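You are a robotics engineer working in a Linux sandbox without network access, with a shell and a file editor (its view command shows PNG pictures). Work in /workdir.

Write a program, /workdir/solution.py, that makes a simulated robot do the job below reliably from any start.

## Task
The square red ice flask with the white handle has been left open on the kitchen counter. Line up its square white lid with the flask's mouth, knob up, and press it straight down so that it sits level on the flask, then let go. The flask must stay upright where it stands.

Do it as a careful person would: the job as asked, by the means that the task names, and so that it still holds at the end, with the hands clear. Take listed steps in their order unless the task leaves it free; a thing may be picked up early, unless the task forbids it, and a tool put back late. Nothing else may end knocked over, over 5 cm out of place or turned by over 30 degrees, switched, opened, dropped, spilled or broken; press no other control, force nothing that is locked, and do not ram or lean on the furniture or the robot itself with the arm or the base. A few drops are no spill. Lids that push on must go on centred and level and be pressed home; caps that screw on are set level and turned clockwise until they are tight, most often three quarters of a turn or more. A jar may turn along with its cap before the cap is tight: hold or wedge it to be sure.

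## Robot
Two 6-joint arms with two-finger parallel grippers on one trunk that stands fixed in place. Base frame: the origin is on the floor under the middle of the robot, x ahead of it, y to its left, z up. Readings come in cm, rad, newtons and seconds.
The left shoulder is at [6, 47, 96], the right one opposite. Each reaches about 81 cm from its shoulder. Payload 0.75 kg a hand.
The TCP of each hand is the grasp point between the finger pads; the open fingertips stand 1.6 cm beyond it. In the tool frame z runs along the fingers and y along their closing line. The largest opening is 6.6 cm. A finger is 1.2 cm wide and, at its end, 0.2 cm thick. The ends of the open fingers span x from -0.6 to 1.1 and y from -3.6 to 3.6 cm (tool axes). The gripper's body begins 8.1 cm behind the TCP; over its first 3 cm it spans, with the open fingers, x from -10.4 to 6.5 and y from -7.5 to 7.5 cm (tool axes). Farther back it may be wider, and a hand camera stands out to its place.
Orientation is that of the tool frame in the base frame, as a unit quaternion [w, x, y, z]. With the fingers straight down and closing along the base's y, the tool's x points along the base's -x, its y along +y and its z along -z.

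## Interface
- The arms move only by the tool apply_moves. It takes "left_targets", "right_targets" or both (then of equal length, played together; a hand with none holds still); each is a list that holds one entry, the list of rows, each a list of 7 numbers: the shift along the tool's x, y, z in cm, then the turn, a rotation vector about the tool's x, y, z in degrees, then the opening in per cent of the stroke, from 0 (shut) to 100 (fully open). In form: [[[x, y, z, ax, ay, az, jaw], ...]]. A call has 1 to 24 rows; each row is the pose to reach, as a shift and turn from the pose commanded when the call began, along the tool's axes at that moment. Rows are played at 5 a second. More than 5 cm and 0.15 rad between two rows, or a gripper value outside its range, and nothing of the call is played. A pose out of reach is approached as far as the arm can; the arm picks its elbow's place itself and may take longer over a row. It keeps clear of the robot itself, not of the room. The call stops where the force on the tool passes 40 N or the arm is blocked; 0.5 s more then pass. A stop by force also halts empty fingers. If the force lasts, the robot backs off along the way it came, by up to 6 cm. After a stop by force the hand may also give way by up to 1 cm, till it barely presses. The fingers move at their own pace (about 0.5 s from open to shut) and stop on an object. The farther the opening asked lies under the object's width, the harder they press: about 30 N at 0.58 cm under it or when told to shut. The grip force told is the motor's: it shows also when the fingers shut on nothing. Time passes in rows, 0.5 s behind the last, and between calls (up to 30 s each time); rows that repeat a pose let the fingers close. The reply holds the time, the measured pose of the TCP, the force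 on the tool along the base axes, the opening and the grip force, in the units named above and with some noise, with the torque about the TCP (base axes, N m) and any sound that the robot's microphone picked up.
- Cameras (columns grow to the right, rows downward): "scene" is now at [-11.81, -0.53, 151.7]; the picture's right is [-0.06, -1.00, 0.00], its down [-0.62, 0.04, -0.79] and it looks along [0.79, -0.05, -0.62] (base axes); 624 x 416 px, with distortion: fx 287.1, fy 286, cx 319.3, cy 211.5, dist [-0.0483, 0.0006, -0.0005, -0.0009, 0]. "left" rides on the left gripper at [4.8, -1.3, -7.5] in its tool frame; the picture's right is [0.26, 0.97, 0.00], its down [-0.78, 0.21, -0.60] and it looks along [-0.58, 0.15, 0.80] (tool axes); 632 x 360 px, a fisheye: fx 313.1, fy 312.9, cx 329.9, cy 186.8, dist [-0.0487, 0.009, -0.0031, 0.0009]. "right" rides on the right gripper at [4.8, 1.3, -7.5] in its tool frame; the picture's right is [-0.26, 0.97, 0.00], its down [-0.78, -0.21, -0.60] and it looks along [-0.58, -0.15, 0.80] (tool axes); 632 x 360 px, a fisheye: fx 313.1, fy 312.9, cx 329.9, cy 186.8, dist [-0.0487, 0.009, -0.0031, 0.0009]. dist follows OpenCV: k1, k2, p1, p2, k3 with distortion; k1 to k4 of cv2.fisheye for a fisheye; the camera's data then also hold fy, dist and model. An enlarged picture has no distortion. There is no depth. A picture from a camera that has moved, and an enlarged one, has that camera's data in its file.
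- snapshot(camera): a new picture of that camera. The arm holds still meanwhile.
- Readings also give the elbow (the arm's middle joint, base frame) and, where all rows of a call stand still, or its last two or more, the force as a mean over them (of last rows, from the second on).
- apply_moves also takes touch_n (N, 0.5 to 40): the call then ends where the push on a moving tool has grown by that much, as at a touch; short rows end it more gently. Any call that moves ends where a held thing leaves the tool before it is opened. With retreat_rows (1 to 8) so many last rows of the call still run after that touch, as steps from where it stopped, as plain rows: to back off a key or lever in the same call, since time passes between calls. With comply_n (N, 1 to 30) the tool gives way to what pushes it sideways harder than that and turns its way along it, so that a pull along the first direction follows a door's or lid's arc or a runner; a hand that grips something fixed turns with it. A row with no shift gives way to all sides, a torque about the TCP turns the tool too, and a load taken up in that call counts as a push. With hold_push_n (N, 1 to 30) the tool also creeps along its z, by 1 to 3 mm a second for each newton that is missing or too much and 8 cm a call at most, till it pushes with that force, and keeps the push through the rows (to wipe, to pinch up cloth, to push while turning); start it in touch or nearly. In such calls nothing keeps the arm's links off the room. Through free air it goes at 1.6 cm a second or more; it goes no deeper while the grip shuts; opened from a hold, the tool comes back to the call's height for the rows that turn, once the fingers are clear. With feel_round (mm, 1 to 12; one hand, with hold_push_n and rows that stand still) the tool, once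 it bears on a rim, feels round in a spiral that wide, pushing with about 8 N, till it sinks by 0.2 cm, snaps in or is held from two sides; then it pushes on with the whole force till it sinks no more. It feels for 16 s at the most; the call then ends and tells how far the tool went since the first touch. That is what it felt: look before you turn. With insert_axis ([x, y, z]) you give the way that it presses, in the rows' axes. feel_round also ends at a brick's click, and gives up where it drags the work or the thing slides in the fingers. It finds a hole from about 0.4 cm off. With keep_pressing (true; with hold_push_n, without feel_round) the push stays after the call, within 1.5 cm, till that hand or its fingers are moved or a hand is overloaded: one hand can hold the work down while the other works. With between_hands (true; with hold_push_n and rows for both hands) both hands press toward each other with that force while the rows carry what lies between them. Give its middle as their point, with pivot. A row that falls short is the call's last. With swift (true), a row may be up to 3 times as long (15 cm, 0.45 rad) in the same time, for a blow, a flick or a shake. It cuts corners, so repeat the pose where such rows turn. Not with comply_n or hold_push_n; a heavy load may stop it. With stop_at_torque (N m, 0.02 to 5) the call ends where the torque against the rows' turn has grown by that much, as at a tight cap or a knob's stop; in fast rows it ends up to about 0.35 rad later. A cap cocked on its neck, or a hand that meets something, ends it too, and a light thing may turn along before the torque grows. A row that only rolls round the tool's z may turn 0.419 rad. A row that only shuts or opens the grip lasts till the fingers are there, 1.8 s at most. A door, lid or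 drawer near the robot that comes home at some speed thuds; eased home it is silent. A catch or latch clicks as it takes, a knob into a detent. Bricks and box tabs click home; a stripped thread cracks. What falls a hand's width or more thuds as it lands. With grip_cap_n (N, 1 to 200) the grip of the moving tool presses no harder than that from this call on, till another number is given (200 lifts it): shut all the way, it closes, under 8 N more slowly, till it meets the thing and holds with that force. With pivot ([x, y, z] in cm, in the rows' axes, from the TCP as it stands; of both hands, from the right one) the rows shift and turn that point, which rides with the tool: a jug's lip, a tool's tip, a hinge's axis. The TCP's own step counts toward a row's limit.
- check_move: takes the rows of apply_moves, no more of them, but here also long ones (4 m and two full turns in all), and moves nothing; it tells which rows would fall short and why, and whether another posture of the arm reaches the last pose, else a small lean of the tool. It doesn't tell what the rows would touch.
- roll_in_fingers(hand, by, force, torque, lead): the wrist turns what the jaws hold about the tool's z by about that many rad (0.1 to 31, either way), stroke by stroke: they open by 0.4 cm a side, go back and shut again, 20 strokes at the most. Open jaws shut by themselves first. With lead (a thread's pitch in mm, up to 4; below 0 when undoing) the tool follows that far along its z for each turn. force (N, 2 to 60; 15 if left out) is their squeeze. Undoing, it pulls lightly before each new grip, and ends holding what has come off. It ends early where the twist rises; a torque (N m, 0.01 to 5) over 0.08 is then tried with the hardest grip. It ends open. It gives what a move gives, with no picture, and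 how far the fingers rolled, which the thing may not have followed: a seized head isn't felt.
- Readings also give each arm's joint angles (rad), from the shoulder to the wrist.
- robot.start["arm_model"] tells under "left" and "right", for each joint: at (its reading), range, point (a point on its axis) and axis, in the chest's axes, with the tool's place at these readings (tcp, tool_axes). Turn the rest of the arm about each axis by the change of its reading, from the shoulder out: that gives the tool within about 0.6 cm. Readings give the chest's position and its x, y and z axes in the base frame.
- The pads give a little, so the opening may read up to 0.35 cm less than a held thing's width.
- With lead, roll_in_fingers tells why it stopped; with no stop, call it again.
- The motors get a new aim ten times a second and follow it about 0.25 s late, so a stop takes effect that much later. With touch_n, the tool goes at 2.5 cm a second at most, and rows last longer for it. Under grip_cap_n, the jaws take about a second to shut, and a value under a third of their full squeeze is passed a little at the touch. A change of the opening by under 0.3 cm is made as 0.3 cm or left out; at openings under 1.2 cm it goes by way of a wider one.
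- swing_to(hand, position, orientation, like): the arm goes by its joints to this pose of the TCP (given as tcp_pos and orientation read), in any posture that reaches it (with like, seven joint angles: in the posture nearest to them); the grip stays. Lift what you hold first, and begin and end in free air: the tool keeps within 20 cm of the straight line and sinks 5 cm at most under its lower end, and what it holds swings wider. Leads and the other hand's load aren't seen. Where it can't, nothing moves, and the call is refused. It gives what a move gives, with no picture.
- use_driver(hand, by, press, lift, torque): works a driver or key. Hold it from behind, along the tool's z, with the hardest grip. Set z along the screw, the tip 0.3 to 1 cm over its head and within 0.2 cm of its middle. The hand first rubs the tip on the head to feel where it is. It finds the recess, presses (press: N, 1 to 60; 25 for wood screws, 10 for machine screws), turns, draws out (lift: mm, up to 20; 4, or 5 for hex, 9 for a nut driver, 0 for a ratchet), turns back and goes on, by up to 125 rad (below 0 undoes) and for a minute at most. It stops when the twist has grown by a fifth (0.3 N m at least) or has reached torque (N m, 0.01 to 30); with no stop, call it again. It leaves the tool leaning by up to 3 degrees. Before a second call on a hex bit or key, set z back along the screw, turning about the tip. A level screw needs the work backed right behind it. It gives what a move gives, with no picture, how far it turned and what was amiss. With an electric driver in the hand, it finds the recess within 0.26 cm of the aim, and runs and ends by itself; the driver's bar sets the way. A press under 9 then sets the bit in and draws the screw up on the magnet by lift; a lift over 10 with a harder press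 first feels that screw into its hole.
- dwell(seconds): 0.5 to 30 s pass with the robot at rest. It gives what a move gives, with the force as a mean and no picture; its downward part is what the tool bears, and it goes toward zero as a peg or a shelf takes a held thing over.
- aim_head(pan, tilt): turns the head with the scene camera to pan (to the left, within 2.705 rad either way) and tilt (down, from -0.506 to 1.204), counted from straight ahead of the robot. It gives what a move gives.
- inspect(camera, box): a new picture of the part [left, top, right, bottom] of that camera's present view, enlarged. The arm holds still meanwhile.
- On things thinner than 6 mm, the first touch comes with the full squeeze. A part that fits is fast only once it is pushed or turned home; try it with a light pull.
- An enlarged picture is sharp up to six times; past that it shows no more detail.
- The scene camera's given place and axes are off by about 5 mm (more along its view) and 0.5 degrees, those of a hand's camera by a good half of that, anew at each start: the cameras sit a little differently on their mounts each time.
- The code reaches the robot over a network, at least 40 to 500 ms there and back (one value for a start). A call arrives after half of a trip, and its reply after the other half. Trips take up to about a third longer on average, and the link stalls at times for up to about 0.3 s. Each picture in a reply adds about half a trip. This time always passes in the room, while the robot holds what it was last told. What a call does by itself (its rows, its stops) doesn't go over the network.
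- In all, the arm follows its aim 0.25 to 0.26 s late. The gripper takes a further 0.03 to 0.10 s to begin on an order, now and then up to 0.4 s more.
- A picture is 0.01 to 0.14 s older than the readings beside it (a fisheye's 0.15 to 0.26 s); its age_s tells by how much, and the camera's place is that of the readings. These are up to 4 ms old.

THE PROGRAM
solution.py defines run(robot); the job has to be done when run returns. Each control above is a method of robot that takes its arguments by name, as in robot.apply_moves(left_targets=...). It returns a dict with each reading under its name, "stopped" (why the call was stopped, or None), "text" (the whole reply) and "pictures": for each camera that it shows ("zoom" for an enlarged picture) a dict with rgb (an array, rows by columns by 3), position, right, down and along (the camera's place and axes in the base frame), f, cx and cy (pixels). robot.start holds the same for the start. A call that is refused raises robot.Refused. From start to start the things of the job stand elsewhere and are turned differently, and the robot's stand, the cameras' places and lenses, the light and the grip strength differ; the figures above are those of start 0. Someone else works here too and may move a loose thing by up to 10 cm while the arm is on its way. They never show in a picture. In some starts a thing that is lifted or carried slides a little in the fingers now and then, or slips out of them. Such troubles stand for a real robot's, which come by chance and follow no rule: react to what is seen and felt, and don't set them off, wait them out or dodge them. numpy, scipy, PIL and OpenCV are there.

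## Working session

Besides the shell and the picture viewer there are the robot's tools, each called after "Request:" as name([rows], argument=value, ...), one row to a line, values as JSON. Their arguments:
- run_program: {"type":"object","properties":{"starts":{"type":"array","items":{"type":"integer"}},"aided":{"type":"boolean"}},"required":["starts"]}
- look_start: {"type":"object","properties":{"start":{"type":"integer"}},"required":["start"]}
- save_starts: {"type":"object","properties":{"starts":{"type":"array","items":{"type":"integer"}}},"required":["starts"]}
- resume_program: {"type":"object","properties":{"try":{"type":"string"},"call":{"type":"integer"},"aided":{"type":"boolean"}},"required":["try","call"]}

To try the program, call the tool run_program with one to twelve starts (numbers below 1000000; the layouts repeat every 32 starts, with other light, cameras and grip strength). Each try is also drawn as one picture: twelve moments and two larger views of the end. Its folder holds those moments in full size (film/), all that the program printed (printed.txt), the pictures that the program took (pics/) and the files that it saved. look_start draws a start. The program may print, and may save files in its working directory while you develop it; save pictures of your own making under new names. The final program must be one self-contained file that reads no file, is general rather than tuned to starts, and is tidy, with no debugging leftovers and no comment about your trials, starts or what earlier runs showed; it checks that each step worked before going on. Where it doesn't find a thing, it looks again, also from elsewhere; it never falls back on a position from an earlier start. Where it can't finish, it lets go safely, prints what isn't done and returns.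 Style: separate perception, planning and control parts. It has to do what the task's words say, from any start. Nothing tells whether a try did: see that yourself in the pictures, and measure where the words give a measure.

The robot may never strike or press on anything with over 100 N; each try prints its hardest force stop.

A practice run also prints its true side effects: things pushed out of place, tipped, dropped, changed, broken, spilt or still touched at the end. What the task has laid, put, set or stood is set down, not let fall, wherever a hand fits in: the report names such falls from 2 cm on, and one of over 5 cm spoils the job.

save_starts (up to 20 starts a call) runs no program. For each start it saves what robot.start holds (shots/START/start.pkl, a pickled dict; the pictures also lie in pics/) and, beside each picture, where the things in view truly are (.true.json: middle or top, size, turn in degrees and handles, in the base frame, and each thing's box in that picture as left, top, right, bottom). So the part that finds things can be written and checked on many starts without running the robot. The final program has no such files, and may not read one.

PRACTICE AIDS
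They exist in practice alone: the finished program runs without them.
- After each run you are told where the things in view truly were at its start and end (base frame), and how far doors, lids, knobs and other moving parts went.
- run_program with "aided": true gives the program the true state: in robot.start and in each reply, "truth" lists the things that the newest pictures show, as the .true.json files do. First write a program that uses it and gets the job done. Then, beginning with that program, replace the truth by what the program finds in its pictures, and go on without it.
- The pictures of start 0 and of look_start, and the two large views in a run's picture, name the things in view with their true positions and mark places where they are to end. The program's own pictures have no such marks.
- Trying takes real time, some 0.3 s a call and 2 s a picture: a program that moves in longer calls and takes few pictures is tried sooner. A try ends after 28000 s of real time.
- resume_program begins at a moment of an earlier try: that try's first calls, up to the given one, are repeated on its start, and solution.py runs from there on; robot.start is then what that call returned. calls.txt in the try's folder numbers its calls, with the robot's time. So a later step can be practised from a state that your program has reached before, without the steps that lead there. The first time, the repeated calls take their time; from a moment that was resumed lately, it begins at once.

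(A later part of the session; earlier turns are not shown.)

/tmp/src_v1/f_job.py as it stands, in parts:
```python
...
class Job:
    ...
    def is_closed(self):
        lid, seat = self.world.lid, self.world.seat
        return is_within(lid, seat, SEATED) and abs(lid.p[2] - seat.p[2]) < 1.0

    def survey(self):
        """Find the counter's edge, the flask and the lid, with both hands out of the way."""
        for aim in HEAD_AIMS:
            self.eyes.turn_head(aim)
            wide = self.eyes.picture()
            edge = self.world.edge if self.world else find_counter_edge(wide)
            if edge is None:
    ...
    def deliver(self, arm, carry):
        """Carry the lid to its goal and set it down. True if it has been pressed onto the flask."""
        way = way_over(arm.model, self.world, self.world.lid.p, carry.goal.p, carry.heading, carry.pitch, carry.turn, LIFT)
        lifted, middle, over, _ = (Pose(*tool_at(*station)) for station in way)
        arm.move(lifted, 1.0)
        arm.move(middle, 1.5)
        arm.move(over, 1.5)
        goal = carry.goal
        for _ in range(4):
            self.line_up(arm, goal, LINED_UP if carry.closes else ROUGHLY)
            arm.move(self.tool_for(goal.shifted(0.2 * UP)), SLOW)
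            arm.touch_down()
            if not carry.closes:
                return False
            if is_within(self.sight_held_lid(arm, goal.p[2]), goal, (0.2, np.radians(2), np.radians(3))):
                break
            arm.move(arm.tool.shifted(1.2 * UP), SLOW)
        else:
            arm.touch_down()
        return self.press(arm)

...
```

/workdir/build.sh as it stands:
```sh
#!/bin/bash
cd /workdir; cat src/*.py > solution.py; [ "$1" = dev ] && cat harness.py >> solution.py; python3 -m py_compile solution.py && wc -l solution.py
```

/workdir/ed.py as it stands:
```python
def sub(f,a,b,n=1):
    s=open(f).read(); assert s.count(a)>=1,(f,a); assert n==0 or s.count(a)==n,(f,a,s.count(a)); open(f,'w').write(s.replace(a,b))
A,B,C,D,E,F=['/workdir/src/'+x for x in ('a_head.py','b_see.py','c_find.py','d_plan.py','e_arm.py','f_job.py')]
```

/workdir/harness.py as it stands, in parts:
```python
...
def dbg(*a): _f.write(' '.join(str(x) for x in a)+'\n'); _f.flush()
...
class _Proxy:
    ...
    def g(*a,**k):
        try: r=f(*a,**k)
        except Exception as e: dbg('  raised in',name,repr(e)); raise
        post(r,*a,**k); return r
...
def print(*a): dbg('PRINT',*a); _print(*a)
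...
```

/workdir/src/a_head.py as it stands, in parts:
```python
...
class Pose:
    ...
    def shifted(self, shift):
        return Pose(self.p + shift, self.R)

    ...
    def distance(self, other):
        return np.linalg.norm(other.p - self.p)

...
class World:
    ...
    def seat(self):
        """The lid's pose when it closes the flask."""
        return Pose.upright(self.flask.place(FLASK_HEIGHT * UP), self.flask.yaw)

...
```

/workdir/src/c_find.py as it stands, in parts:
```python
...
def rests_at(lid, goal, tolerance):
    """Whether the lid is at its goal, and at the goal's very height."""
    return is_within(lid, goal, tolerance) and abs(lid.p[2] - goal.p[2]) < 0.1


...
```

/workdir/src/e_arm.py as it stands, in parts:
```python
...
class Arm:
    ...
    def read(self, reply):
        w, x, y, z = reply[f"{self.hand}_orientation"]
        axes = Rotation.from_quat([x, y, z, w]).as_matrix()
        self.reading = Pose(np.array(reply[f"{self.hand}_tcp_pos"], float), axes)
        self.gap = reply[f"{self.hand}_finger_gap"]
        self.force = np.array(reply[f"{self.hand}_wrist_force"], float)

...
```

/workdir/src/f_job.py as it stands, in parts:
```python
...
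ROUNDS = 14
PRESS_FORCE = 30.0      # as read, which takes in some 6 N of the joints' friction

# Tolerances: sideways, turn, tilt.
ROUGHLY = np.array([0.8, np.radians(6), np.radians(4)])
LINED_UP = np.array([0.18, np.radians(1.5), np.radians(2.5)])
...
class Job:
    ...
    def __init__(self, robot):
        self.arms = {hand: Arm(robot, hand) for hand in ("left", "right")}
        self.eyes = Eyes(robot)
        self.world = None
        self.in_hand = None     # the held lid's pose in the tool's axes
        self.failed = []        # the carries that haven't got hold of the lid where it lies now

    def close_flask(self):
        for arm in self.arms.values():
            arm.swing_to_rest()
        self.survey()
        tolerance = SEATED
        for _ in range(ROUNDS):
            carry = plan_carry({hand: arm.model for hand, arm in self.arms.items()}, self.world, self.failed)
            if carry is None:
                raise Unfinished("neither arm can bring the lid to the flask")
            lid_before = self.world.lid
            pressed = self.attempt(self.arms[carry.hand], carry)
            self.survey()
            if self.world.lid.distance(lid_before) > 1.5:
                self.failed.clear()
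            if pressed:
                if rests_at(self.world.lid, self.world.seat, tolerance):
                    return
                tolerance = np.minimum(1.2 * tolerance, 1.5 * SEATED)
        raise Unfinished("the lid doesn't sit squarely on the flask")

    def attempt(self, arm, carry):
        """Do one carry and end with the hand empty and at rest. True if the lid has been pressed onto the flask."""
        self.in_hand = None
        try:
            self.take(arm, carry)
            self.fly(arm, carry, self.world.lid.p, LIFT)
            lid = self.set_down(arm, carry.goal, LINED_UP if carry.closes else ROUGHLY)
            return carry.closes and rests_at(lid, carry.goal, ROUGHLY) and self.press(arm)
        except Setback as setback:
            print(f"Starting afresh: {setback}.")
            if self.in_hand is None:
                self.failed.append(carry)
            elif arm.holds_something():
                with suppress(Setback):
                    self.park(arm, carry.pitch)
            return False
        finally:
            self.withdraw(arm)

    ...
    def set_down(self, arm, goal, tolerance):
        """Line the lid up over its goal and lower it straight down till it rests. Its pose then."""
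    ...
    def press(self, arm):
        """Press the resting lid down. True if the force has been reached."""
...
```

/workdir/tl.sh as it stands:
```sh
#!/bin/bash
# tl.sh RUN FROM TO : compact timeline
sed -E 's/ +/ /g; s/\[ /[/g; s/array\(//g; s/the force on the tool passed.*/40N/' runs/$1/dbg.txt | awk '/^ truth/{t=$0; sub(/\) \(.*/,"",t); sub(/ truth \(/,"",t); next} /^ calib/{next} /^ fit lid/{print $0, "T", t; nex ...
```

```bash
cd /workdir && ./tl.sh 019_start2010 84 236
```

```text
 !! call 88 apply_moves stopped in row 6 (right hand): 40N
 bear 28.0 #88 t142 r p[59.38 -13.17 104. ] wr 49.1 F[-5.6, -3.9, -2.4] gap 2.66 False push 0.2
 bear -4.0 #89 t144 r p[59.46 -13.2 104.06] wr 49.0 F[2.1, 2.3, 4.2] gap 2.66 True push 3.0
 grip 52.0 #90 t145 r p[59.42 -13.13 104.02] wr 49.0 F[-5.3, -3.5, -0.1] gap 3.45
 move #91 t147 r p[59.47 -13.06 105.01] wr 49.7 F[2.1, 1.8, -8.7] gap 3.45 miss [0.05 0.07 -0.81] [-0.5 0.6 0. ]
 grip 100.0 #92 t149 r p[59.49 -13.12 105.2 ] wr 49.7 F[5.3, 4.0, -5.8] gap 6.55
 move #93 t150 r p[57.65 -13.61 107.45] wr 49.0 F[14.9, 11.7, -1.6] gap 6.55 miss [0.08 0.06 0.05] [0.1 -0.3 0.3]
 move #94 t152 r p[50.2 -15.84 110.87] wr 49.7 F[3.0, 1.0, -7.5] gap 6.55 miss [-0.2 -0.13 0.1 ] [0.4 -0.2 -0.3]
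 move #95 t153 r p[46.32 -16.93 112.3 ] wr 48.3 F[13.5, 12.2, 4.6] gap 6.55 miss [-0.24 -0.12 -0.47] [-0.7 0.8 0.2]
 move #96 t157 r p[37.65 -49.2 112.18] wr 39.2 F[11.6, 0.4, 6.4] gap 6.55 miss [-0.35 0.15 0.18] [-0.5 -0.7 0. ]
 fit lid pic 98 sup 0.82 vis 53 [59.73 -13.13 100.03] yaw 51.1 tilt 0.4 d [0.93 0.37 0.03] T 
 fit flask pic 99 sup 0.97 vis 47 [59.45 -12.95 84.96] yaw 51.6 tilt 0.5 d [2.04 -0.94 -0. ]
SURVEY edge 50.8 flask [59.45 -12.95 84.96] yaw 51.6 tilt 0.5 lid [59.83 -13.15 99.96] yaw 51.1 tilt 0.4 misfit [0.39 0.52 0.43]
PLAN right head 58 pitch 35 turn 1 goal [59.45 -13.07 99.95] yaw 51.6 tilt 0.0 closes True cost 0.1
 move #101 t165 r p[52.33 -24.98 111.22] wr 49.6 F[-14.6, -4.1, -6.9] gap 6.55 miss [-0.27 -0.19 -0.35] [-1.1 0.2 0.4]
 move #102 t167 r p[54.58 -21.22 109.49] wr 51.1 F[-14.8, -6.8, -5.7] gap 6.55 miss [-0.13 0.17 -0.08] [0.2 0.1 1. ]
 fit lid pic 102 sup 0.90 vis 42 [59.45 -13.23 100.26] yaw 49.8 tilt 2.0 d [1.64 -1.52 -0.15] T 
 move #104 t172 r p[58.65 -15.06 105.76] wr 51.3 F[-13.7, -6.8, -1.1] gap 6.55 miss [-0. -0.01 -0.47] [0.1 0.8 -0.1]
 fit lid pic 104 sup 0.87 vis 39 [59.1 -13.09 100.2 ] yaw 49.7 tilt 1.8 d [-0.09 -0.03 0.03] T 
 move #106 t174 r p[59.75 -13.37 104.1 ] wr 52.0 F[-14.8, -9.1, -1.5] gap 6.55 miss [0.05 -0.01 -0.32] [-0.2 0.3 -0.1]
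 bear 4.0 #107 t176 r p[59.8 -13.17 103.97] wr 52.0 F[4.6, 1.3, 10.5] gap 6.55 True push 8.6
 bear -2.0 #108 t178 r p[59.88 -13.18 104. ] wr 52.0 F[-5.8, -1.1, 2.5] gap 6.55 True push 4.8
 grip 0.0 #109 t180 r p[59.88 -13.16 104.01] wr 51.9 F[6.2, 1.3, 7.3] gap 2.62
 move #110 t182 r p[59.59 -13.4 105.75] wr 52.8 F[2.2, 2.7, -8.8] gap 2.64 miss [-0.11 -0.04 -1.27] [-0.6 0.9 0.1]
 fit lid pic 110 sup 0.97 vis 39 [59.43 -13.51 101.72] yaw 51.5 tilt 1.1 d [-0.13 -0.08 -0.01] T 
 fit flask pic 111 sup 0.97 vis 50 [59.46 -12.94 84.95] yaw 51.5 tilt 0.5 d [0.01 0.01 -0. ]
 move #113 t184 r p[59.56 -13.31 106.89] wr 53.2 F[3.1, 2.5, -7.8] gap 2.64 miss [0.05 0.01 -0.14] [-0.1 0.4 0.3]
 move #114 t185 r p[59.05 -13.32 106.55] wr 52.7 F[22.0, 9.7, 1.7] gap 2.64 miss [-0.27 -0.04 -0.48] [-0.3 0.7 0. ]
 fit lid pic 114 sup 1.00 vis 38 [59.04 -13.35 102.49] yaw 51.4 tilt 0.6 d [0.01 -0.02 -0.04] T 
 move #116 t187 r p[59.29 -13.14 104.55] wr 52.4 F[2.0, -0.9, 5.5] gap 2.64 miss [-0.14 -0.08 -0.73] [-0.7 1.2 -0.3]
 move #117 t189 r p[59.36 -13.06 104.77] wr 52.3 F[5.1, 3.1, -5.0] gap 2.64 miss [-0.07 0. -0.51] [0.1 0.2 0.5]
 fit lid pic 117 sup 0.88 vis 39 [59.37 -12.98 100.87] yaw 52.2 tilt 0.2 d [-0. 0.08 0.12] T 
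 fit flask pic 118 sup 0.97 vis 48 [59.46 -12.94 84.95] yaw 51.5 tilt 0.5 d [0.01 0.01 -0. ]
 move #120 t192 r p[59.34 -13.2 104.15] wr 52.0 F[16.6, 7.5, 2.5] gap 2.64 miss [-0.08 -0.14 -0.02] [-0.3 0.3 -0.1]
 bear 4.0 #121 t194 r p[59.34 -13.24 104.07] wr 51.8 F[-9.1, -4.4, 5.7] gap 2.64 True push 9.9
 fit lid pic 121 sup 0.88 vis 37 [59.3 -13.18 100.07] yaw 50.9 tilt 0.3 d [-0.05 0.08 0.02] T 
 bear 12.0 #123 t197 r p[59.53 -13.18 103.93] wr 51.7 F[-5.1, -4.0, 15.9] gap 2.62 True push 18.5
 bear 20.0 #124 t199 r p[59.61 -13.18 103.88] wr 51.6 F[9.6, 2.5, 33.8] gap 2.64 True push 29.9
 bear -4.0 #125 t201 r p[59.57 -13.1 103.94] wr 51.5 F[5.0, 2.6, 6.1] gap 2.64 True push 3.8
 grip 52.0 #126 t202 r p[59.65 -13.16 103.95] wr 51.4 F[1.4, 2.3, 2.2] gap 3.44
 move #127 t204 r p[59.52 -13.2 104.85] wr 52.0 F[1.2, 1.3, -7.7] gap 3.44 miss [-0.13 -0.04 -0.9 ] [-0.6 1. 0.1]
 grip 100.0 #128 t206 r p[59.56 -13.2 105.02] wr 52.0 F[1.8, 0.7, -7.2] gap 6.60
 move #129 t207 r p[58.49 -14.82 106.59] wr 51.5 F[18.9, 9.9, 0.8] gap 6.60 miss [0. 0.07 -0.63] [-0.2 1.1 0.2]
 move #130 t209 r p[54.17 -21.22 110.57] wr 50.8 F[9.8, 3.9, -1.7] gap 6.60 miss [-0.31 -0.04 0.01] [-0.1 -0.1 0. ]
 move #131 t210 r p[52.33 -24.66 112.52] wr 49.6 F[16.2, 5.5, 5.5] gap 6.60 miss [-0. -0.1 -0.04] [-0. -0.1 -0.6]
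 move #132 t214 r p[37.58 -48.95 112.13] wr 39.6 F[10.2, 0.4, 3.8] gap 6.60 miss [-0.42 0.4 0.13] [0.6 -0.4 0.4]
 fit lid pic 134 sup 0.81 vis 53 [59.83 -13.32 99.97] yaw 49.5 tilt 0.6 d [0.53 0.68 -0.03] T 
 fit flask pic 135 sup 0.97 vis 47 [59.45 -12.93 84.96] yaw 51.5 tilt 0.5 d [2.08 -0.73 0. ]
SURVEY edge 50.8 flask [59.45 -12.93 84.96] yaw 51.5 tilt 0.5 lid [59.85 -13.33 99.96] yaw 49.5 tilt 0.6 misfit [0.48 1.99 0.59]
PLAN right head 58 pitch 35 turn 2 goal [59.45 -13.05 99.96] yaw 51.5 tilt 0.0 closes True cost 0.1
 move #137 t222 r p[52.56 -25.06 111.3 ] wr 49.2 F[-14.2, -3.9, -7.0] gap 6.60 miss [-0.02 -0.1 -0.26] [-0.7 0. 0. ]
 move #138 t223 r p[54.48 -21.46 109.4 ] wr 50.5 F[-14.0, -5.8, -5.0] gap 6.60 miss [-0.22 0.11 -0.16] [0. 0.2 0.6]
 fit lid pic 138 sup 0.89 vis 43 [59.47 -13.37 100.34] yaw 48.5 tilt 2.1 d [0.09 0.13 0.15] T 
 move #140 t228 r p[58.7 -15.29 106.13] wr 51.3 F[-12.5, -5.8, -0.7] gap 6.60 miss [0.04 -0.06 -0.1 ] [-0.1 0.1 0.1]
 fit lid pic 140 sup 0.91 vis 38 [59.11 -13.27 100.18] yaw 48.4 tilt 1.7 d [-0.14 -0.03 -0.12] T 
 move #142 t231 r p[59.73 -13.47 104.4 ] wr 52.1 F[-16.2, -8.3, -1.5] gap 6.60 miss [0.01 0.07 -0.02] [0.2 -0.1 0. ]
 bear 4.0 #143 t233 r p[59.81 -13.34 104.01] wr 52.0 F[8.4, 4.6, 11.7] gap 6.60 True push 7.8
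 bear 4.0 #144 t235 r p[59.86 -13.34 104. ] wr 52.0 F[3.7, 1.1, 11.9] gap 6.60 True push 10.4
 bear -2.0 #145 t237 r p[59.85 -13.26 103.98] wr 51.9 F[3.4, 1.7, 6.7] gap 6.60 True push 5.2
 grip 0.0 #146 t239 r p[59.87 -13.27 103.98] wr 51.9 F[2.2, 0.5, 6.3] gap 2.64
 move #147 t240 r p[59.83 -13.54 105.74] wr 53.0 F[2.7, 2.2, -8.6] gap 2.64 miss [0.11 -0. -1.28] [-0.9 0.8 0. ]
 fit lid pic 147 sup 1.00 vis 38 [59.58 -13.81 101.71] yaw 49.4 tilt 1.9 d [-0.16 -0.18 0.01] T 
 fit flask pic 148 sup 0.97 vis 51 [59.46 -12.94 84.96] yaw 51.4 tilt 0.4 d [0.01 -0. -0. ]
 move #150 t242 r p[59.49 -13.55 106.96] wr 53.1 F[7.1, 2.3, -5.0] gap 2.64 miss [-0.04 -0.15 -0.07] [-0.1 0.3 -0.3]
 move #151 t243 r p[59.44 -13.26 106.88] wr 53.3 F[-17.6, -7.6, -4.6] gap 2.64 miss [0.11 0.01 -0.15] [-0.4 0.1 0.2]
 fit lid pic 151 sup 1.00 vis 38 [59.42 -13.24 102.82] yaw 51.6 tilt 0.2 d [0.03 0.08 -0.01] T 
 move #153 t245 r p[59.39 -13.01 104.73] wr 52.6 F[1.3, -0.5, 4.1] gap 2.64 miss [-0.09 0.02 -0.57] [0. 0.9 0. ]
 fit lid pic 153 sup 0.85 vis 39 [59.29 -13.03 100.76] yaw 51.5 tilt 0.9 d [-0.01 0. 0.07] T 
 fit flask pic 154 sup 0.97 vis 48 [59.46 -12.94 84.95] yaw 51.5 tilt 0.5 d [0.01 -0. -0. ]
 move #156 t248 r p[59.42 -13.01 104.05] wr 52.2 F[4.8, 1.2, 7.8] gap 2.64 miss [-0.07 0.01 -0.15] [0. 0.1 0.1]
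 bear 4.0 #157 t250 r p[59.53 -12.95 104.02] wr 52.1 F[5.3, 2.6, 13.4] gap 2.64 True push 11.0
 fit lid pic 157 sup 0.87 vis 38 [59.44 -12.9 100.06] yaw 51.3 tilt 0.4 d [-0.07 0.04 0.08] T 
 bear 12.0 #159 t253 r p[59.65 -12.94 103.94] wr 52.0 F[-7.5, -4.1, 16.4] gap 2.64 True push 19.8
 bear 20.0 #160 t255 r p[59.75 -12.91 103.89] wr 51.9 F[6.9, 0.5, 31.9] gap 2.64 True push 29.4
 bear -4.0 #161 t257 r p[59.73 -12.85 103.99] wr 51.9 F[-2.1, -0.6, 2.8] gap 2.64 True push 3.6
 grip 52.0 #162 t259 r p[59.75 -12.86 103.99] wr 51.9 F[-2.2, 0.5, 3.3] gap 3.44
 move #163 t260 r p[59.83 -12.94 105.01] wr 52.5 F[2.7, 0.5, -8.6] gap 3.44 miss [0.08 -0.08 -0.78] [-0.7 0.6 -0.4]
 grip 100.0 #164 t262 r p[59.78 -12.84 105.23] wr 52.5 F[5.3, 4.5, -3.3] gap 6.60
 move #165 t263 r p[58.79 -14.61 106.9 ] wr 51.7 F[19.5, 9.0, 1.5] gap 6.60 miss [0.01 -0.04 -0.53] [-0. 0.4 -0.4]
 move #166 t265 r p[54.79 -21.08 110.64] wr 51.5 F[2.6, 0.8, -7.3] gap 6.60 miss [-0.24 -0.05 -0.14] [0.1 0. 0.3]
 move #167 t267 r p[52.85 -24.69 112.18] wr 50.4 F[17.1, 6.3, 4.2] gap 6.60 miss [-0.18 -0.2 -0.6 ] [-0.7 1.1 -0.5]
 move #168 t270 r p[37.67 -48.96 112.22] wr 39.2 F[12.0, 0.8, 5.4] gap 6.60 miss [-0.33 0.39 0.22] [0.3 -0.8 0.5]
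 fit lid pic 170 sup 0.78 vis 53 [60.03 -12.95 100. ] yaw 50.3 tilt 0.3 d [0.73 0.55 -0. ] T 
 fit flask pic 171 sup 0.97 vis 48 [59.46 -12.94 84.96] yaw 51.4 tilt 0.5 d [2.05 -0.94 -0. ]
SURVEY edge 50.8 flask [59.46 -12.94 84.96] yaw 51.4 tilt 0.5 lid [60.09 -12.96 99.96] yaw 50.3 tilt 0.3 misfit [0.64 1.09 0.28]
PLAN right head 58 pitch 35 turn 1 goal [59.46 -13.06 99.96] yaw 51.4 tilt 0.0 closes True cost 0.1
 move #173 t278 r p[52.62 -24.77 111.09] wr 49.2 F[-15.1, -3.7, -6.7] gap 6.60 miss [-0.24 -0.15 -0.47] [-0.9 0.6 -0.2]
 move #174 t280 r p[54.82 -21.02 109.5 ] wr 50.8 F[-14.5, -5.8, -4.6] gap 6.60 miss [-0.15 0.2 -0.06] [0.1 0. 1.1]
 fit lid pic 174 sup 0.88 vis 42 [59.71 -13. 100.33] yaw 49.5 tilt 2.0 d [0.07 -0.1 0.11] T 
 move #176 t284 r p[59.05 -14.93 106.28] wr 51.6 F[-10.7, -4.3, 0.1] gap 6.60 miss [0.15 -0.05 0.05] [0.1 -0.1 -0.3]
 fit lid pic 176 sup 0.93 vis 37 [59.33 -12.9 100.13] yaw 49.4 tilt 1.7 d [-0.18 0. -0.11] T 
 move #178 t287 r p[59.92 -13.14 104.25] wr 52.2 F[-16.1, -7.8, -1.2] gap 6.60 miss [-0.04 0.03 -0.18] [0. 0.1 -0. ]
 bear 4.0 #179 t289 r p[60.12 -13.1 104.03] wr 52.2 F[4.8, 0.7, 10.0] gap 6.60 True push 8.1
 bear -2.0 #180 t290 r p[60.2 -13.1 104.05] wr 52.2 F[-0.6, -0.8, 4.3] gap 6.60 True push 4.7
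 grip 0.0 #181 t292 r p[60.19 -13.07 104.06] wr 52.2 F[-1.3, -1.2, 5.0] gap 2.64
 move #182 t294 r p[59.94 -13.25 105.92] wr 53.2 F[3.4, 2.1, -8.9] gap 2.64 miss [-0.02 -0.08 -1.11] [-0.8 0.7 0.3]
 fit lid pic 182 sup 1.00 vis 39 [59.8 -13.34 101.82] yaw 51.4 tilt 1.1 d [-0.04 -0.16 -0.03] T 
 fit flask pic 183 sup 0.97 vis 52 [59.47 -12.93 84.96] yaw 51.4 tilt 0.4 d [0.01 0.01 -0. ]
 move #185 t296 r p[59.68 -13.27 107.02] wr 53.2 F[9.7, 3.9, -4.0] gap 2.64 miss [0.03 -0.05 -0.01] [-0.1 -0. 0.1]
 move #186 t297 r p[59.17 -13.35 106.51] wr 52.8 F[21.8, 9.1, 2.1] gap 2.64 miss [-0.16 -0.09 -0.52] [-0.3 0.9 -0.5]
 fit lid pic 186 sup 1.00 vis 39 [59.01 -13.26 102.38] yaw 51.2 tilt 1.1 d [-0.05 -0.01 -0.05] T 
 move #188 t299 r p[59.32 -13.18 104.71] wr 52.3 F[1.8, -0.4, 6.1] gap 2.64 miss [-0.16 -0. -0.62] [-0.2 0.9 0.2]
 move #189 t300 r p[59.46 -13.19 104.78] wr 52.3 F[4.4, 1.0, -4.5] gap 2.64 miss [-0.02 -0.01 -0.55] [-0.5 0.1 0.1]
 fit lid pic 189 sup 0.86 vis 39 [59.42 -13.03 100.82] yaw 51.6 tilt 0.4 d [0. 0.07 0.11] T 
 fit flask pic 190 sup 0.97 vis 48 [59.47 -12.93 84.96] yaw 51.4 tilt 0.4 d [0.01 0.01 -0. ]
 move #192 t303 r p[59.43 -13.14 104.12] wr 52.0 F[0.6, -0.2, 8.1] gap 2.64 miss [-0.06 0.03 -0.11] [-0. 0.3 0.3]
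 bear 4.0 #193 t305 r p[59.51 -13.12 104.06] wr 51.9 F[-6.7, -2.9, 8.0] gap 2.64 True push 11.0
 fit lid pic 193 sup 0.88 vis 38 [59.44 -12.93 100.05] yaw 51.4 tilt 0.4 d [-0.04 0.06 0.06] T 
 bear 12.0 #195 t308 r p[59.67 -13.09 103.99] wr 51.8 F[-10.2, -6.6, 16.6] gap 2.64 True push 21.4
 bear 20.0 #196 t310 r p[59.74 -13.07 103.94] wr 51.8 F[-3.9, -4.8, 27.5] gap 2.64 True push 29.7
 bear -4.0 #197 t312 r p[59.72 -13. 104.03] wr 51.8 F[0.0, -0.4, 2.6] gap 2.64 True push 2.7
 grip 52.0 #198 t314 r p[59.73 -13.01 104.04] wr 51.8 F[0.5, -0.8, 1.6] gap 3.44
 move #199 t315 r p[59.7 -12.98 105.08] wr 52.4 F[1.0, 1.5, -8.2] gap 3.44 miss [-0.03 0.03 -0.76] [-0.4 0.6 0.1]
 grip 100.0 #200 t317 r p[59.74 -13.05 105.17] wr 52.4 F[7.8, 2.1, -3.9] gap 6.60
 move #201 t319 r p[58.61 -14.62 106.94] wr 51.7 F[18.7, 8.1, 0.7] gap 6.60 miss [-0.09 0.14 -0.43] [0.2 0.4 0.1]
 move #202 t320 r p[54.58 -21.19 110.31] wr 51.2 F[11.9, 4.7, -1.1] gap 6.60 miss [-0.22 -0.07 -0.4 ] [-0.2 0.6 -0. ]
 move #203 t322 r p[52.6 -24.54 112.59] wr 50.0 F[17.0, 6.5, 5.0] gap 6.60 miss [-0.11 -0.01 -0.12] [-0.1 0.3 -0.6]
 move #204 t326 r p[37.59 -49.07 112.3 ] wr 39.3 F[11.8, -0.6, 5.6] gap 6.60 miss [-0.41 0.28 0.3 ] [0.6 -1. 0.6]
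 fit lid pic 206 sup 0.78 vis 53 [59.97 -13.01 100.03] yaw 50.6 tilt 0.4 d [0.67 0.49 0.03] T 
 fit flask pic 207 sup 0.97 vis 48 [59.47 -12.94 84.96] yaw 51.4 tilt 0.5 d [2.06 -0.93 -0. ]
SURVEY edge 50.8 flask [59.47 -12.94 84.96] yaw 51.4 tilt 0.5 lid [60.07 -13.02 99.96] yaw 50.6 tilt 0.4 misfit [0.6 0.86 0.41]
PLAN right head 58 pitch 35 turn 1 goal [59.47 -13.06 99.96] yaw 51.4 tilt 0.0 closes True cost 0.1
 move #209 t334 r p[52.81 -24.88 110.98] wr 49.1 F[-14.0, -3.5, -5.9] gap 6.60 miss [-0.01 -0.21 -0.59] [-0.9 0.1 -0.6]
 move #210 t335 r p[54.8 -21.2 109.58] wr 50.9 F[-14.7, -4.7, -4.3] gap 6.60 miss [-0.14 0.08 0.01] [-0.2 0.5 0.8]
 fit lid pic 210 sup 0.89 vis 42 [59.76 -13.02 100.36] yaw 49.4 tilt 2.1 d [0.25 0.03 0.22] T 
 move #212 t340 r p[58.97 -14.88 106.27] wr 51.6 F[-11.1, -3.8, 0.8] gap 6.60 miss [0.09 0.05 0.04] [0.2 0.2 -0.3]
 fit lid pic 212 sup 0.90 vis 37 [59.33 -12.95 100.17] yaw 49.4 tilt 1.8 d [-0.18 -0.06 -0.1 ] T 
 move #214 t343 r p[59.95 -13.2 104.13] wr 52.2 F[-15.7, -7.9, -2.4] gap 6.60 miss [0.01 0.03 -0.3 ] [0.1 0.2 0.2]
 bear 4.0 #215 t345 r p[59.97 -13.17 104.01] wr 52.2 F[6.5, 1.5, 12.2] gap 6.60 True push 9.6
 bear -2.0 #216 t347 r p[59.95 -13.12 104.04] wr 52.1 F[1.7, 1.6, 5.4] gap 6.60 True push 4.5
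 grip 0.0 #217 t349 r p[60.07 -13.19 104.03] wr 52.1 F[2.3, 0.6, 7.3] gap 2.64
 move #218 t351 r p[59.95 -13.22 105.77] wr 53.1 F[2.9, 2.0, -9.0] gap 2.64 miss [0.01 0.01 -1.26] [-0.6 0.9 0.1]
 fit lid pic 218 sup 1.00 vis 39 [59.86 -13.25 101.7 ] yaw 50.5 tilt 1.3 d [-0.13 -0.12 -0.01] T 
 fit flask pic 219 sup 0.97 vis 51 [59.47 -12.93 84.96] yaw 51.4 tilt 0.4 d [0.01 0.01 -0. ]
 move #221 t353 r p[59.64 -13.2 107.12] wr 53.2 F[12.2, 5.9, -2.8] gap 2.64 miss [0. 0.05 0.1 ] [-0.2 -0.1 -0.2]
 move #222 t354 r p[59.22 -13.21 106.37] wr 52.8 F[21.3, 9.9, 0.5] gap 2.64 miss [-0.12 0.05 -0.65] [-0.2 0.7 0.1]
 fit lid pic 222 sup 1.00 vis 39 [59.2 -13.1 102.36] yaw 51.2 tilt 0.6 d [-0.07 -0.01 0.03] T 
 move #224 t356 r p[59.21 -13.22 104.61] wr 52.4 F[1.1, 0.0, 5.0] gap 2.64 miss [-0.16 -0.05 -0.7 ] [-0.4 1.1 0. ]
 move #225 t358 r p[59.44 -13.25 104.92] wr 52.4 F[-0.3, 0.0, -6.4] gap 2.64 miss [0.07 -0.08 -0.39] [-0.2 0.2 0.1]
 fit lid pic 225 sup 0.89 vis 39 [59.53 -13.04 100.94] yaw 51.6 tilt 0.3 d [0. 0.1 0.07] T 
 fit flask pic 226 sup 0.97 vis 49 [59.47 -12.93 84.96] yaw 51.4 tilt 0.5 d [0. 0.01 -0. ]
 move #228 t360 r p[59.4 -13.23 104.18] wr 52.0 F[21.0, 7.7, 2.8] gap 2.64 miss [0.03 -0.05 -0.03] [-0. 0.3 -0.2]
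 bear 4.0 #229 t362 r p[59.37 -13.29 104.09] wr 51.8 F[-5.8, -2.9, 9.8] gap 2.64 True push 12.4
 fit lid pic 229 sup 0.85 vis 37 [59.43 -13.09 100.06] yaw 51.1 tilt 0.4 d [-0.03 0.06 0.02] T 
 bear 12.0 #231 t366 r p[59.51 -13.25 103.98] wr 51.8 F[-2.6, -3.0, 17.4] gap 2.64 True push 18.9
 bear 20.0 #232 t368 r p[59.63 -13.19 103.9 ] wr 51.6 F[8.6, -0.4, 33.6] gap 2.64 True push 30.6
 bear -4.0 #233 t370 r p[59.59 -13.16 104.01] wr 51.6 F[-12.4, -4.2, -1.0] gap 2.64 True push 4.2
 grip 52.0 #234 t371 r p[59.71 -13.21 104.01] wr 51.6 F[4.7, 2.4, 5.5] gap 3.44
 move #235 t373 r p[59.73 -13.12 105.13] wr 52.2 F[0.4, 0.8, -7.8] gap 3.44 miss [0.02 0.09 -0.68] [-0. 0.3 0. ]
 grip 100.0 #236 t375 r p[59.78 -13.1 105.34] wr 52.3 F[0.6, 0.3, -6.3] gap 6.60
 move #237 t376 r p[58.61 -14.84 106.98] wr 51.5 F[15.7, 7.8, -1.1] gap 6.60 miss [-0.13 -0.03 -0.56] [-0.3 0.7 -0.1]
 move #238 t378 r p[54.71 -21.19 110.74] wr 51.3 F[2.7, 2.0, -7.6] gap 6.60 miss [-0.14 -0.01 -0.15] [-0.1 0.1 -0.3]
 move #239 t380 r p[52.6 -24.67 112.54] wr 50.2 F[17.2, 5.9, 4.5] gap 6.60 miss [-0.16 -0.08 -0.35] [-0.6 0.6 0.2]
```

```bash
cd /workdir && cat > tcreep.py <<'EOF'
import sys,re,glob,numpy as np
np.set_printoptions(precision=2,suppress=True,linewidth=200)
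rows=[]
num=lambda s:np.array([float(x) for x in re.findall(r'-?\d+\.?\d*(?:e-?\d+)?',s)])
for d in sorted(sum((glob.glob(f'/workdir/runs/{a}*') for a in sys.argv[1:]),[])):
    L=open(d+'/dbg.txt').read().split('\n')
    plan=None;touch=None;tool0=None;tool1=None;pressed=False
    for l in L:
        if l.startswith('PLAN') and 'None' not in l:
            w=l.split(); plan=(w[1],float(w[3]),float(w[5]),float(w[7]),num(l.split('goal')[1].split('yaw')[0])); pressed=False
        if l.startswith('    fit lid') and not pressed: touch=num(l.split('[')[1].split(']')[0])
        if l.startswith('  bear 4.0') and not pressed: tool0=num(l.split('p[')[1].split(']')[0])
        if re.match(r'  bear [123]\d\.',l): pressed=True; tool1=num(l.split('p[')[1].split(']')[0])
        if l.startswith('SURVEY') and pressed:
            lid=num(l.split('lid')[1].split('yaw')[0]); g=plan[4]
            sh=np.array([6,47 if plan[0]=='left' else -47]); r=(g[:2]-sh)/np.linalg.norm(g[:2]-sh); t=np.array([-r[1],r[0]])
            B=np.array([r,t]); 
            hd=plan[1]+plan[3]-np.degrees(np.arctan2(r[1],r[0]))
            rows.append(np.r_[B@(touch-g)[:2],B@(tool1-tool0)[:2],B@(lid-g)[:2],hd,plan[2]])
            print(d.split('/')[-1],plan[0][0],'touch',rows[-1][:2],'tool',rows[-1][2:4],'end',rows[-1][4:6],'rel head %.0f pitch %.0f'%(hd,plan[2])); pressed=False
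R=np.array(rows); print(R.mean(0),R.std(0))
EOF
python3 tcreep.py 016 018 019
```

```text
016_start15 r touch [-0.1   0.07] tool [ 0.09 -0.02] end [ 0.01 -0.03] rel head -24 pitch 40
016_start16 r touch [-0.02 -0.06] tool [-0.   -0.01] end [-0.01  0.14] rel head -22 pitch 31
016_start18 r touch [-0.09 -0.08] tool [ 0.05 -0.04] end [ 0.05 -0.06] rel head 4 pitch 28
016_start19 r touch [-0.04 -0.12] tool [ 0.   -0.01] end [-0.03  0.  ] rel head -20 pitch 35
016_start21 r touch [-0.02  0.18] tool [ 0.09 -0.04] end [0.11 0.17] rel head -14 pitch 28
016_start23 r touch [-0.01 -0.02] tool [ 0.15 -0.07] end [0.07 0.02] rel head 7 pitch 35
016_start24 r touch [-0.09  0.  ] tool [ 0.05 -0.03] end [-0.03 -0.13] rel head -11 pitch 25
016_start25 r touch [-0.1  -0.03] tool [ 0.17 -0.14] end [ 0.09 -0.11] rel head -15 pitch 25
016_start26 r touch [-0.12 -0.16] tool [ 0.09 -0.2 ] end [ 0.06 -0.26] rel head -10 pitch 31
016_start27 r touch [0.06 0.01] tool [0.22 0.  ] end [0.33 0.01] rel head -14 pitch 35
016_start28 r touch [-0.07 -0.04] tool [ 0.11 -0.04] end [ 0.01 -0.09] rel head -15 pitch 35
016_start6 r touch [-0.26  0.1 ] tool [ 0.12 -0.07] end [0.05 0.22] rel head -32 pitch 35
018_start1000 r touch [-0.09 -0.07] tool [-0.18  0.06] end [-0.41 -0.05] rel head -12 pitch 19
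018_start1000 r touch [0.11 0.12] tool [0.07 0.1 ] end [0.2  0.18] rel head -3 pitch 35
018_start1002 r touch [-0.11 -0.07] tool [0.07 0.09] end [ 0.05 -0.11] rel head 18 pitch 31
018_start1004 r touch [-0.01  0.16] tool [ 0.08 -0.03] end [0.09 0.05] rel head -11 pitch 25
018_start1009 r touch [ 0.08 -0.05] tool [ 0.23 -0.13] end [ 0.27 -0.13] rel head -0 pitch 25
018_start1014 r touch [-0.01 -0.  ] tool [0.08 0.07] end [ 0.2 -0. ] rel head 0 pitch 28
018_start1023 r touch [-0.05 -0.  ] tool [ 0.06 -0.  ] end [ 0.07 -0.1 ] rel head -20 pitch 25
018_start1027 r touch [ 0.06 -0.05] tool [ 0.21 -0.14] end [ 0.27 -0.6 ] rel head 11 pitch 25
018_start1027 r touch [0.1  0.09] tool [ 0.18 -0.09] end [ 0.37 -0.26] rel head 11 pitch 25
018_start1027 r touch [ 0.15 -0.  ] tool [ 0.17 -0.14] end [ 0.4  -0.27] rel head 2 pitch 28
018_start1031 r touch [-0.16  0.02] tool [ 0.06 -0.04] end [-0.09  0.07] rel head -5 pitch 35
018_start1033 r touch [ 0.06 -0.15] tool [ 0.11 -0.01] end [ 0.1 -0.1] rel head -23 pitch 22
018_start1035 l touch [ 0.06 -0.07] tool [ 0.02 -0.06] end [ 0.04 -0.12] rel head -4 pitch 25
018_start1036 r touch [0.   0.13] tool [ 0.04 -0.  ] end [0.14 0.44] rel head -13 pitch 25
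018_start1036 r touch [-0.11  0.04] tool [ 0.08 -0.03] end [-0.05  0.06] rel head 5 pitch 25
019_start1008 r touch [ 0.04 -0.07] tool [ 0.13 -0.03] end [ 0.15 -0.18] rel head -18 pitch 31
019_start2000 r touch [-0.02 -0.1 ] tool [-0.31  0.13] end [-0.07 -0.2 ] rel head -14 pitch 25
019_start2001 r touch [0.  0.1] tool [ 0.24 -0.01] end [ 0.2  -0.02] rel head -5 pitch 25
019_start2002 r touch [ 0.03 -0.01] tool [ 0.14 -0.08] end [ 0.18 -0.03] rel head 2 pitch 31
019_start2003 r touch [-0.11  0.14] tool [-0.06  0.09] end [-0.07  0.16] rel head -4 pitch 35
019_start2004 r touch [ 0.1  -0.13] tool [ 0.14 -0.02] end [ 0.22 -0.15] rel head -5 pitch 35
019_start2005 r touch [-0.15 -0.14] tool [0.04 0.03] end [ 0.01 -0.23] rel head -10 pitch 28
019_start2006 r touch [ 0.04 -0.22] tool [0.07 0.07] end [ 0.08 -0.19] rel head -8 pitch 28
019_start2007 r touch [-0.17 -0.08] tool [ 0.18 -0.11] end [ 0.02 -0.13] rel head 3 pitch 31
019_start2008 r touch [0.05 0.07] tool [0.   0.04] end [0.05 0.05] rel head -22 pitch 25
019_start2009 r touch [-0.2  -0.14] tool [ 0.2  -0.06] end [-0.08 -0.22] rel head -9 pitch 25
019_start2010 r touch [ 0.18 -0.21] tool [ 0.16 -0.12] end [ 0.26 -0.27] rel head -17 pitch 28
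019_start2010 r touch [-0.19 -0.01] tool [ 0.26 -0.09] end [ 0.2  -0.43] rel head 27 pitch 35
019_start2010 r touch [0.07 0.13] tool [ 0.21 -0.08] end [ 0.59 -0.27] rel head 28 pitch 35
019_start2010 r touch [0.05 0.12] tool [ 0.22 -0.08] end [ 0.54 -0.29] rel head 27 pitch 35
019_start2010 r touch [-0.05 -0.  ] tool [ 0.27 -0.05] end [ 0.29 -0.1 ] rel head 27 pitch 35
[-0.03 -0.01  0.1  -0.03  0.11 -0.08 -4.88 29.49] [ 0.1   0.1   0.11  0.07  0.17  0.18 14.54  4.78]
```

```bash
cd /workdir && cat > tslip.py <<'EOF'
import sys,re,glob,numpy as np
np.set_printoptions(precision=1,suppress=True,linewidth=200)
num=lambda s:np.array([float(x) for x in re.findall(r'-?\d+\.?\d*(?:e-?\d+)?',s)])
n=0;tot=0
for d in sorted(sum((glob.glob(f'/workdir/runs/{a}*') for a in sys.argv[1:]),[])):
    try: L=open(d+'/dbg.txt').read().split('\n')
    except: continue
    tot+=1
    for i,l in enumerate(L):
        if l.startswith('PRINT') and 'slipped' in l:
            g=max(j for j in range(i) if L[j].startswith('  grip 0'))
            mv=[x for x in L[g:i] if x.startswith(('  move','  bear'))]
            st=[x for x in L[g:i] if '!! call' in x]
            s0=[x for x in L[:i] if x.startswith('SURVEY')][-1]; s1=[x for x in L[i:] if x.startswith('SURVEY')][:1]
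            fl=num(s0.split('flask')[1].split('yaw')[0]); nxt=[x for x in L[i:] if x.startswith(('  bear','  move'))][0]
            at=num(nxt.split('p[')[1].split(']')[0])
            t0=int(re.search(r' t(\d+)',L[g]).group(1)); t1=int(re.search(r' t(\d+)',nxt).group(1))
            print(d.split('/')[-1],'moves',len(mv),'dt',t1-t0,'from',num(s0.split('lid')[1].split('yaw')[0])-fl,'at',at-fl-[0,0,4],'d %.1f'%np.linalg.norm((at-fl)[:2]),'->',s1 and (num(s1[0].split('lid')[1].split('yaw')[0])-fl),s1 and s1[0].split('tilt')[2][:5],[x[20:110] for x in st][-1:])
            n+=1
print(n,tot)
EOF
python3 tslip.py 011 012 013 014 015 016 017 018 019
```

```text
012_start3 moves 1 dt 6 from [ 2.2 20.1  0.2] at [ 2.  19.5 11.3] d 19.6 -> [ 2.  20.   0.2]  0.4  ['oves stopped in row 7 (left hand): the held thing left the tool; the commanded pose is now']
013_start14 moves 0 dt 5 from [ 3.8 22.8  0.2] at [ 3.5 23.   2.9] d 23.3 -> [ 3.6 22.8  0.2]  0.3  ['oves stopped in row 4 (left hand): the held thing left the tool; the commanded pose is now']
016_start23 moves 1 dt 5 from [-7.  19.3  0. ] at [-7.  18.5  8.4] d 19.7 -> [-6.8 18.8  0.1]  0.2  ['oves stopped in row 5 (right hand): the held thing left the tool; the commanded pose is no']
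016_start27 moves 3 dt 8 from [-6.6 21.1  0.1] at [-10.2  16.6   1. ] d 19.5 -> [-9.8 16.5  0.2]  0.8  ['oves stopped in row 1 (left hand): the held thing left the tool; the commanded pose is now']
017_start10 moves 0 dt 4 from [-0.1 25.7  0.7] at [-0.  26.   3.5] d 26.0 -> [ 0.1 25.  -0.2]  0.4  ['oves stopped in row 5 (left hand): the held thing left the tool; the commanded pose is now']
017_start10 moves 2 dt 8 from [ 0.1 25.  -0.2] at [-5.2 20.7  3.3] d 21.3 -> [-3.7 21.5 -0.1]  0.3  ['oves stopped in row 5 (left hand): the held thing left the tool; the commanded pose is now']
017_start10 moves 1 dt 8 from [-6.1 19.8 -0.1] at [-5.8 18.2 13.9] d 19.1 -> [-5.8 19.1 -0.2]  0.4  ['moves stopped in row 8 (right hand): the held thing left the tool; the commanded pose is n']
018_start1004 moves 0 dt 4 from [-3.6 21.9  0.2] at [-3.8 22.   2.9] d 22.4 -> [-3.4 22.1  0.1]  0.5  ['oves stopped in row 5 (left hand): the held thing left the tool; the commanded pose is now']
018_start1027 moves 1 dt 7 from [ 2.5 20.1 -0.1] at [ 2.3 19.3 13.5] d 19.4 -> [ 2.8 19.6 -0.1]  0.4  ['oves stopped in row 8 (left hand): the held thing left the tool; the commanded pose is now']
018_start1027 moves 1 dt 8 from [ 2.8 19.6 -0.1] at [ 2.3 18.9 18.3] d 19.1 -> [ 2.6 19.2 -0.1]  0.4  ['oves stopped in row 11 (left hand): the held thing left the tool; the commanded pose is no']
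018_start1036 moves 1 dt 6 from [-10.4  16.6  -0. ] at [-10.3  15.9  12.2] d 19.0 -> [-10.7  15.1  -0. ]  0.2  ['oves stopped in row 7 (right hand): the held thing left the tool; the commanded pose is no']
019_start2000 moves 2 dt 8 from [ 2.8 26.4 -0.2] at [-0.3 23.6  3. ] d 23.6 -> [ 0.5 23.7 -0.1]  0.2  ['oves stopped in row 1 (left hand): the held thing left the tool; the commanded pose is now']
019_start2005 moves 0 dt 4 from [-0.8 21.1 -0.2] at [-0.9 21.2  2.6] d 21.2 -> [-0.8 21.2 -0.2]  0.2  ['oves stopped in row 4 (left hand): the held thing left the tool; the commanded pose is now']
019_start2005 moves 1 dt 8 from [-9.5 16.7 -0.1] at [-9.9 16.1 14.6] d 18.9 -> [-9.  16.4 -0.1]  0.2  ['oves stopped in row 9 (right hand): the held thing left the tool; the commanded pose is no']
019_start2005 moves 1 dt 7 from [-9.  16.4 -0.1] at [-9.5 16.2 14.6] d 18.8 -> [-9.1 16.9 -0.1]  0.2  ['moves stopped in row 9 (right hand): the held thing left the tool; the commanded pose is n']
15 65
```

```bash
cd /workdir && python3 - <<'EOF'
from ed import *
sub(F,'''PRESS_FORCE = 30.0      # as read, which takes in some 6 N of the joints' friction
''','''PRESS_FORCE = 30.0      # as read, which takes in some 6 N of the joints' friction
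CREEP = np.array([0.13, 0.0, 0.0])      # the wrist gives under the press, which moves the lid away from the robot
''')
sub(F,'''        self.failed = []        # the carries that haven't got hold of the lid where it lies now
''','''        self.failed = []        # the carries that haven't got hold of the lid where it lies now
        self.creep = CREEP      # how far the lid is expected to move while it is pressed and let go
''')
sub(F,'''            if self.world.lid.distance(lid_before) > 1.5:
                self.failed.clear()
            if pressed:
                if rests_at(self.world.lid, self.world.seat, tolerance):
                    return
''','''            lid, seat = self.world.lid, self.world.seat
            if lid.distance(lid_before) > 1.5:
                self.failed.clear()
            if pressed:
                if rests_at(lid, seat, tolerance):
                    return
                if rests_at(lid, seat, 1.5 * ROUGHLY):
                    self.creep = np.clip(self.creep + 0.6 * (lid.p - seat.p) * [1, 1, 0], -0.45, 0.45)
''')
sub(F,'''            lid = self.set_down(arm, carry.goal, LINED_UP if carry.closes else ROUGHLY)
            return carry.closes and rests_at(lid, carry.goal, ROUGHLY) and self.press(arm)
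''','''            if not carry.closes:
                self.set_down(arm, carry.goal, ROUGHLY)
                return False
            goal = carry.goal.shifted(-self.creep)
            return rests_at(self.set_down(arm, goal, LINED_UP), goal, ROUGHLY) and self.press(arm)
''')
EOF
./build.sh dev; awk 'length>120' src/*.py
```

```text
1316 solution.py
```

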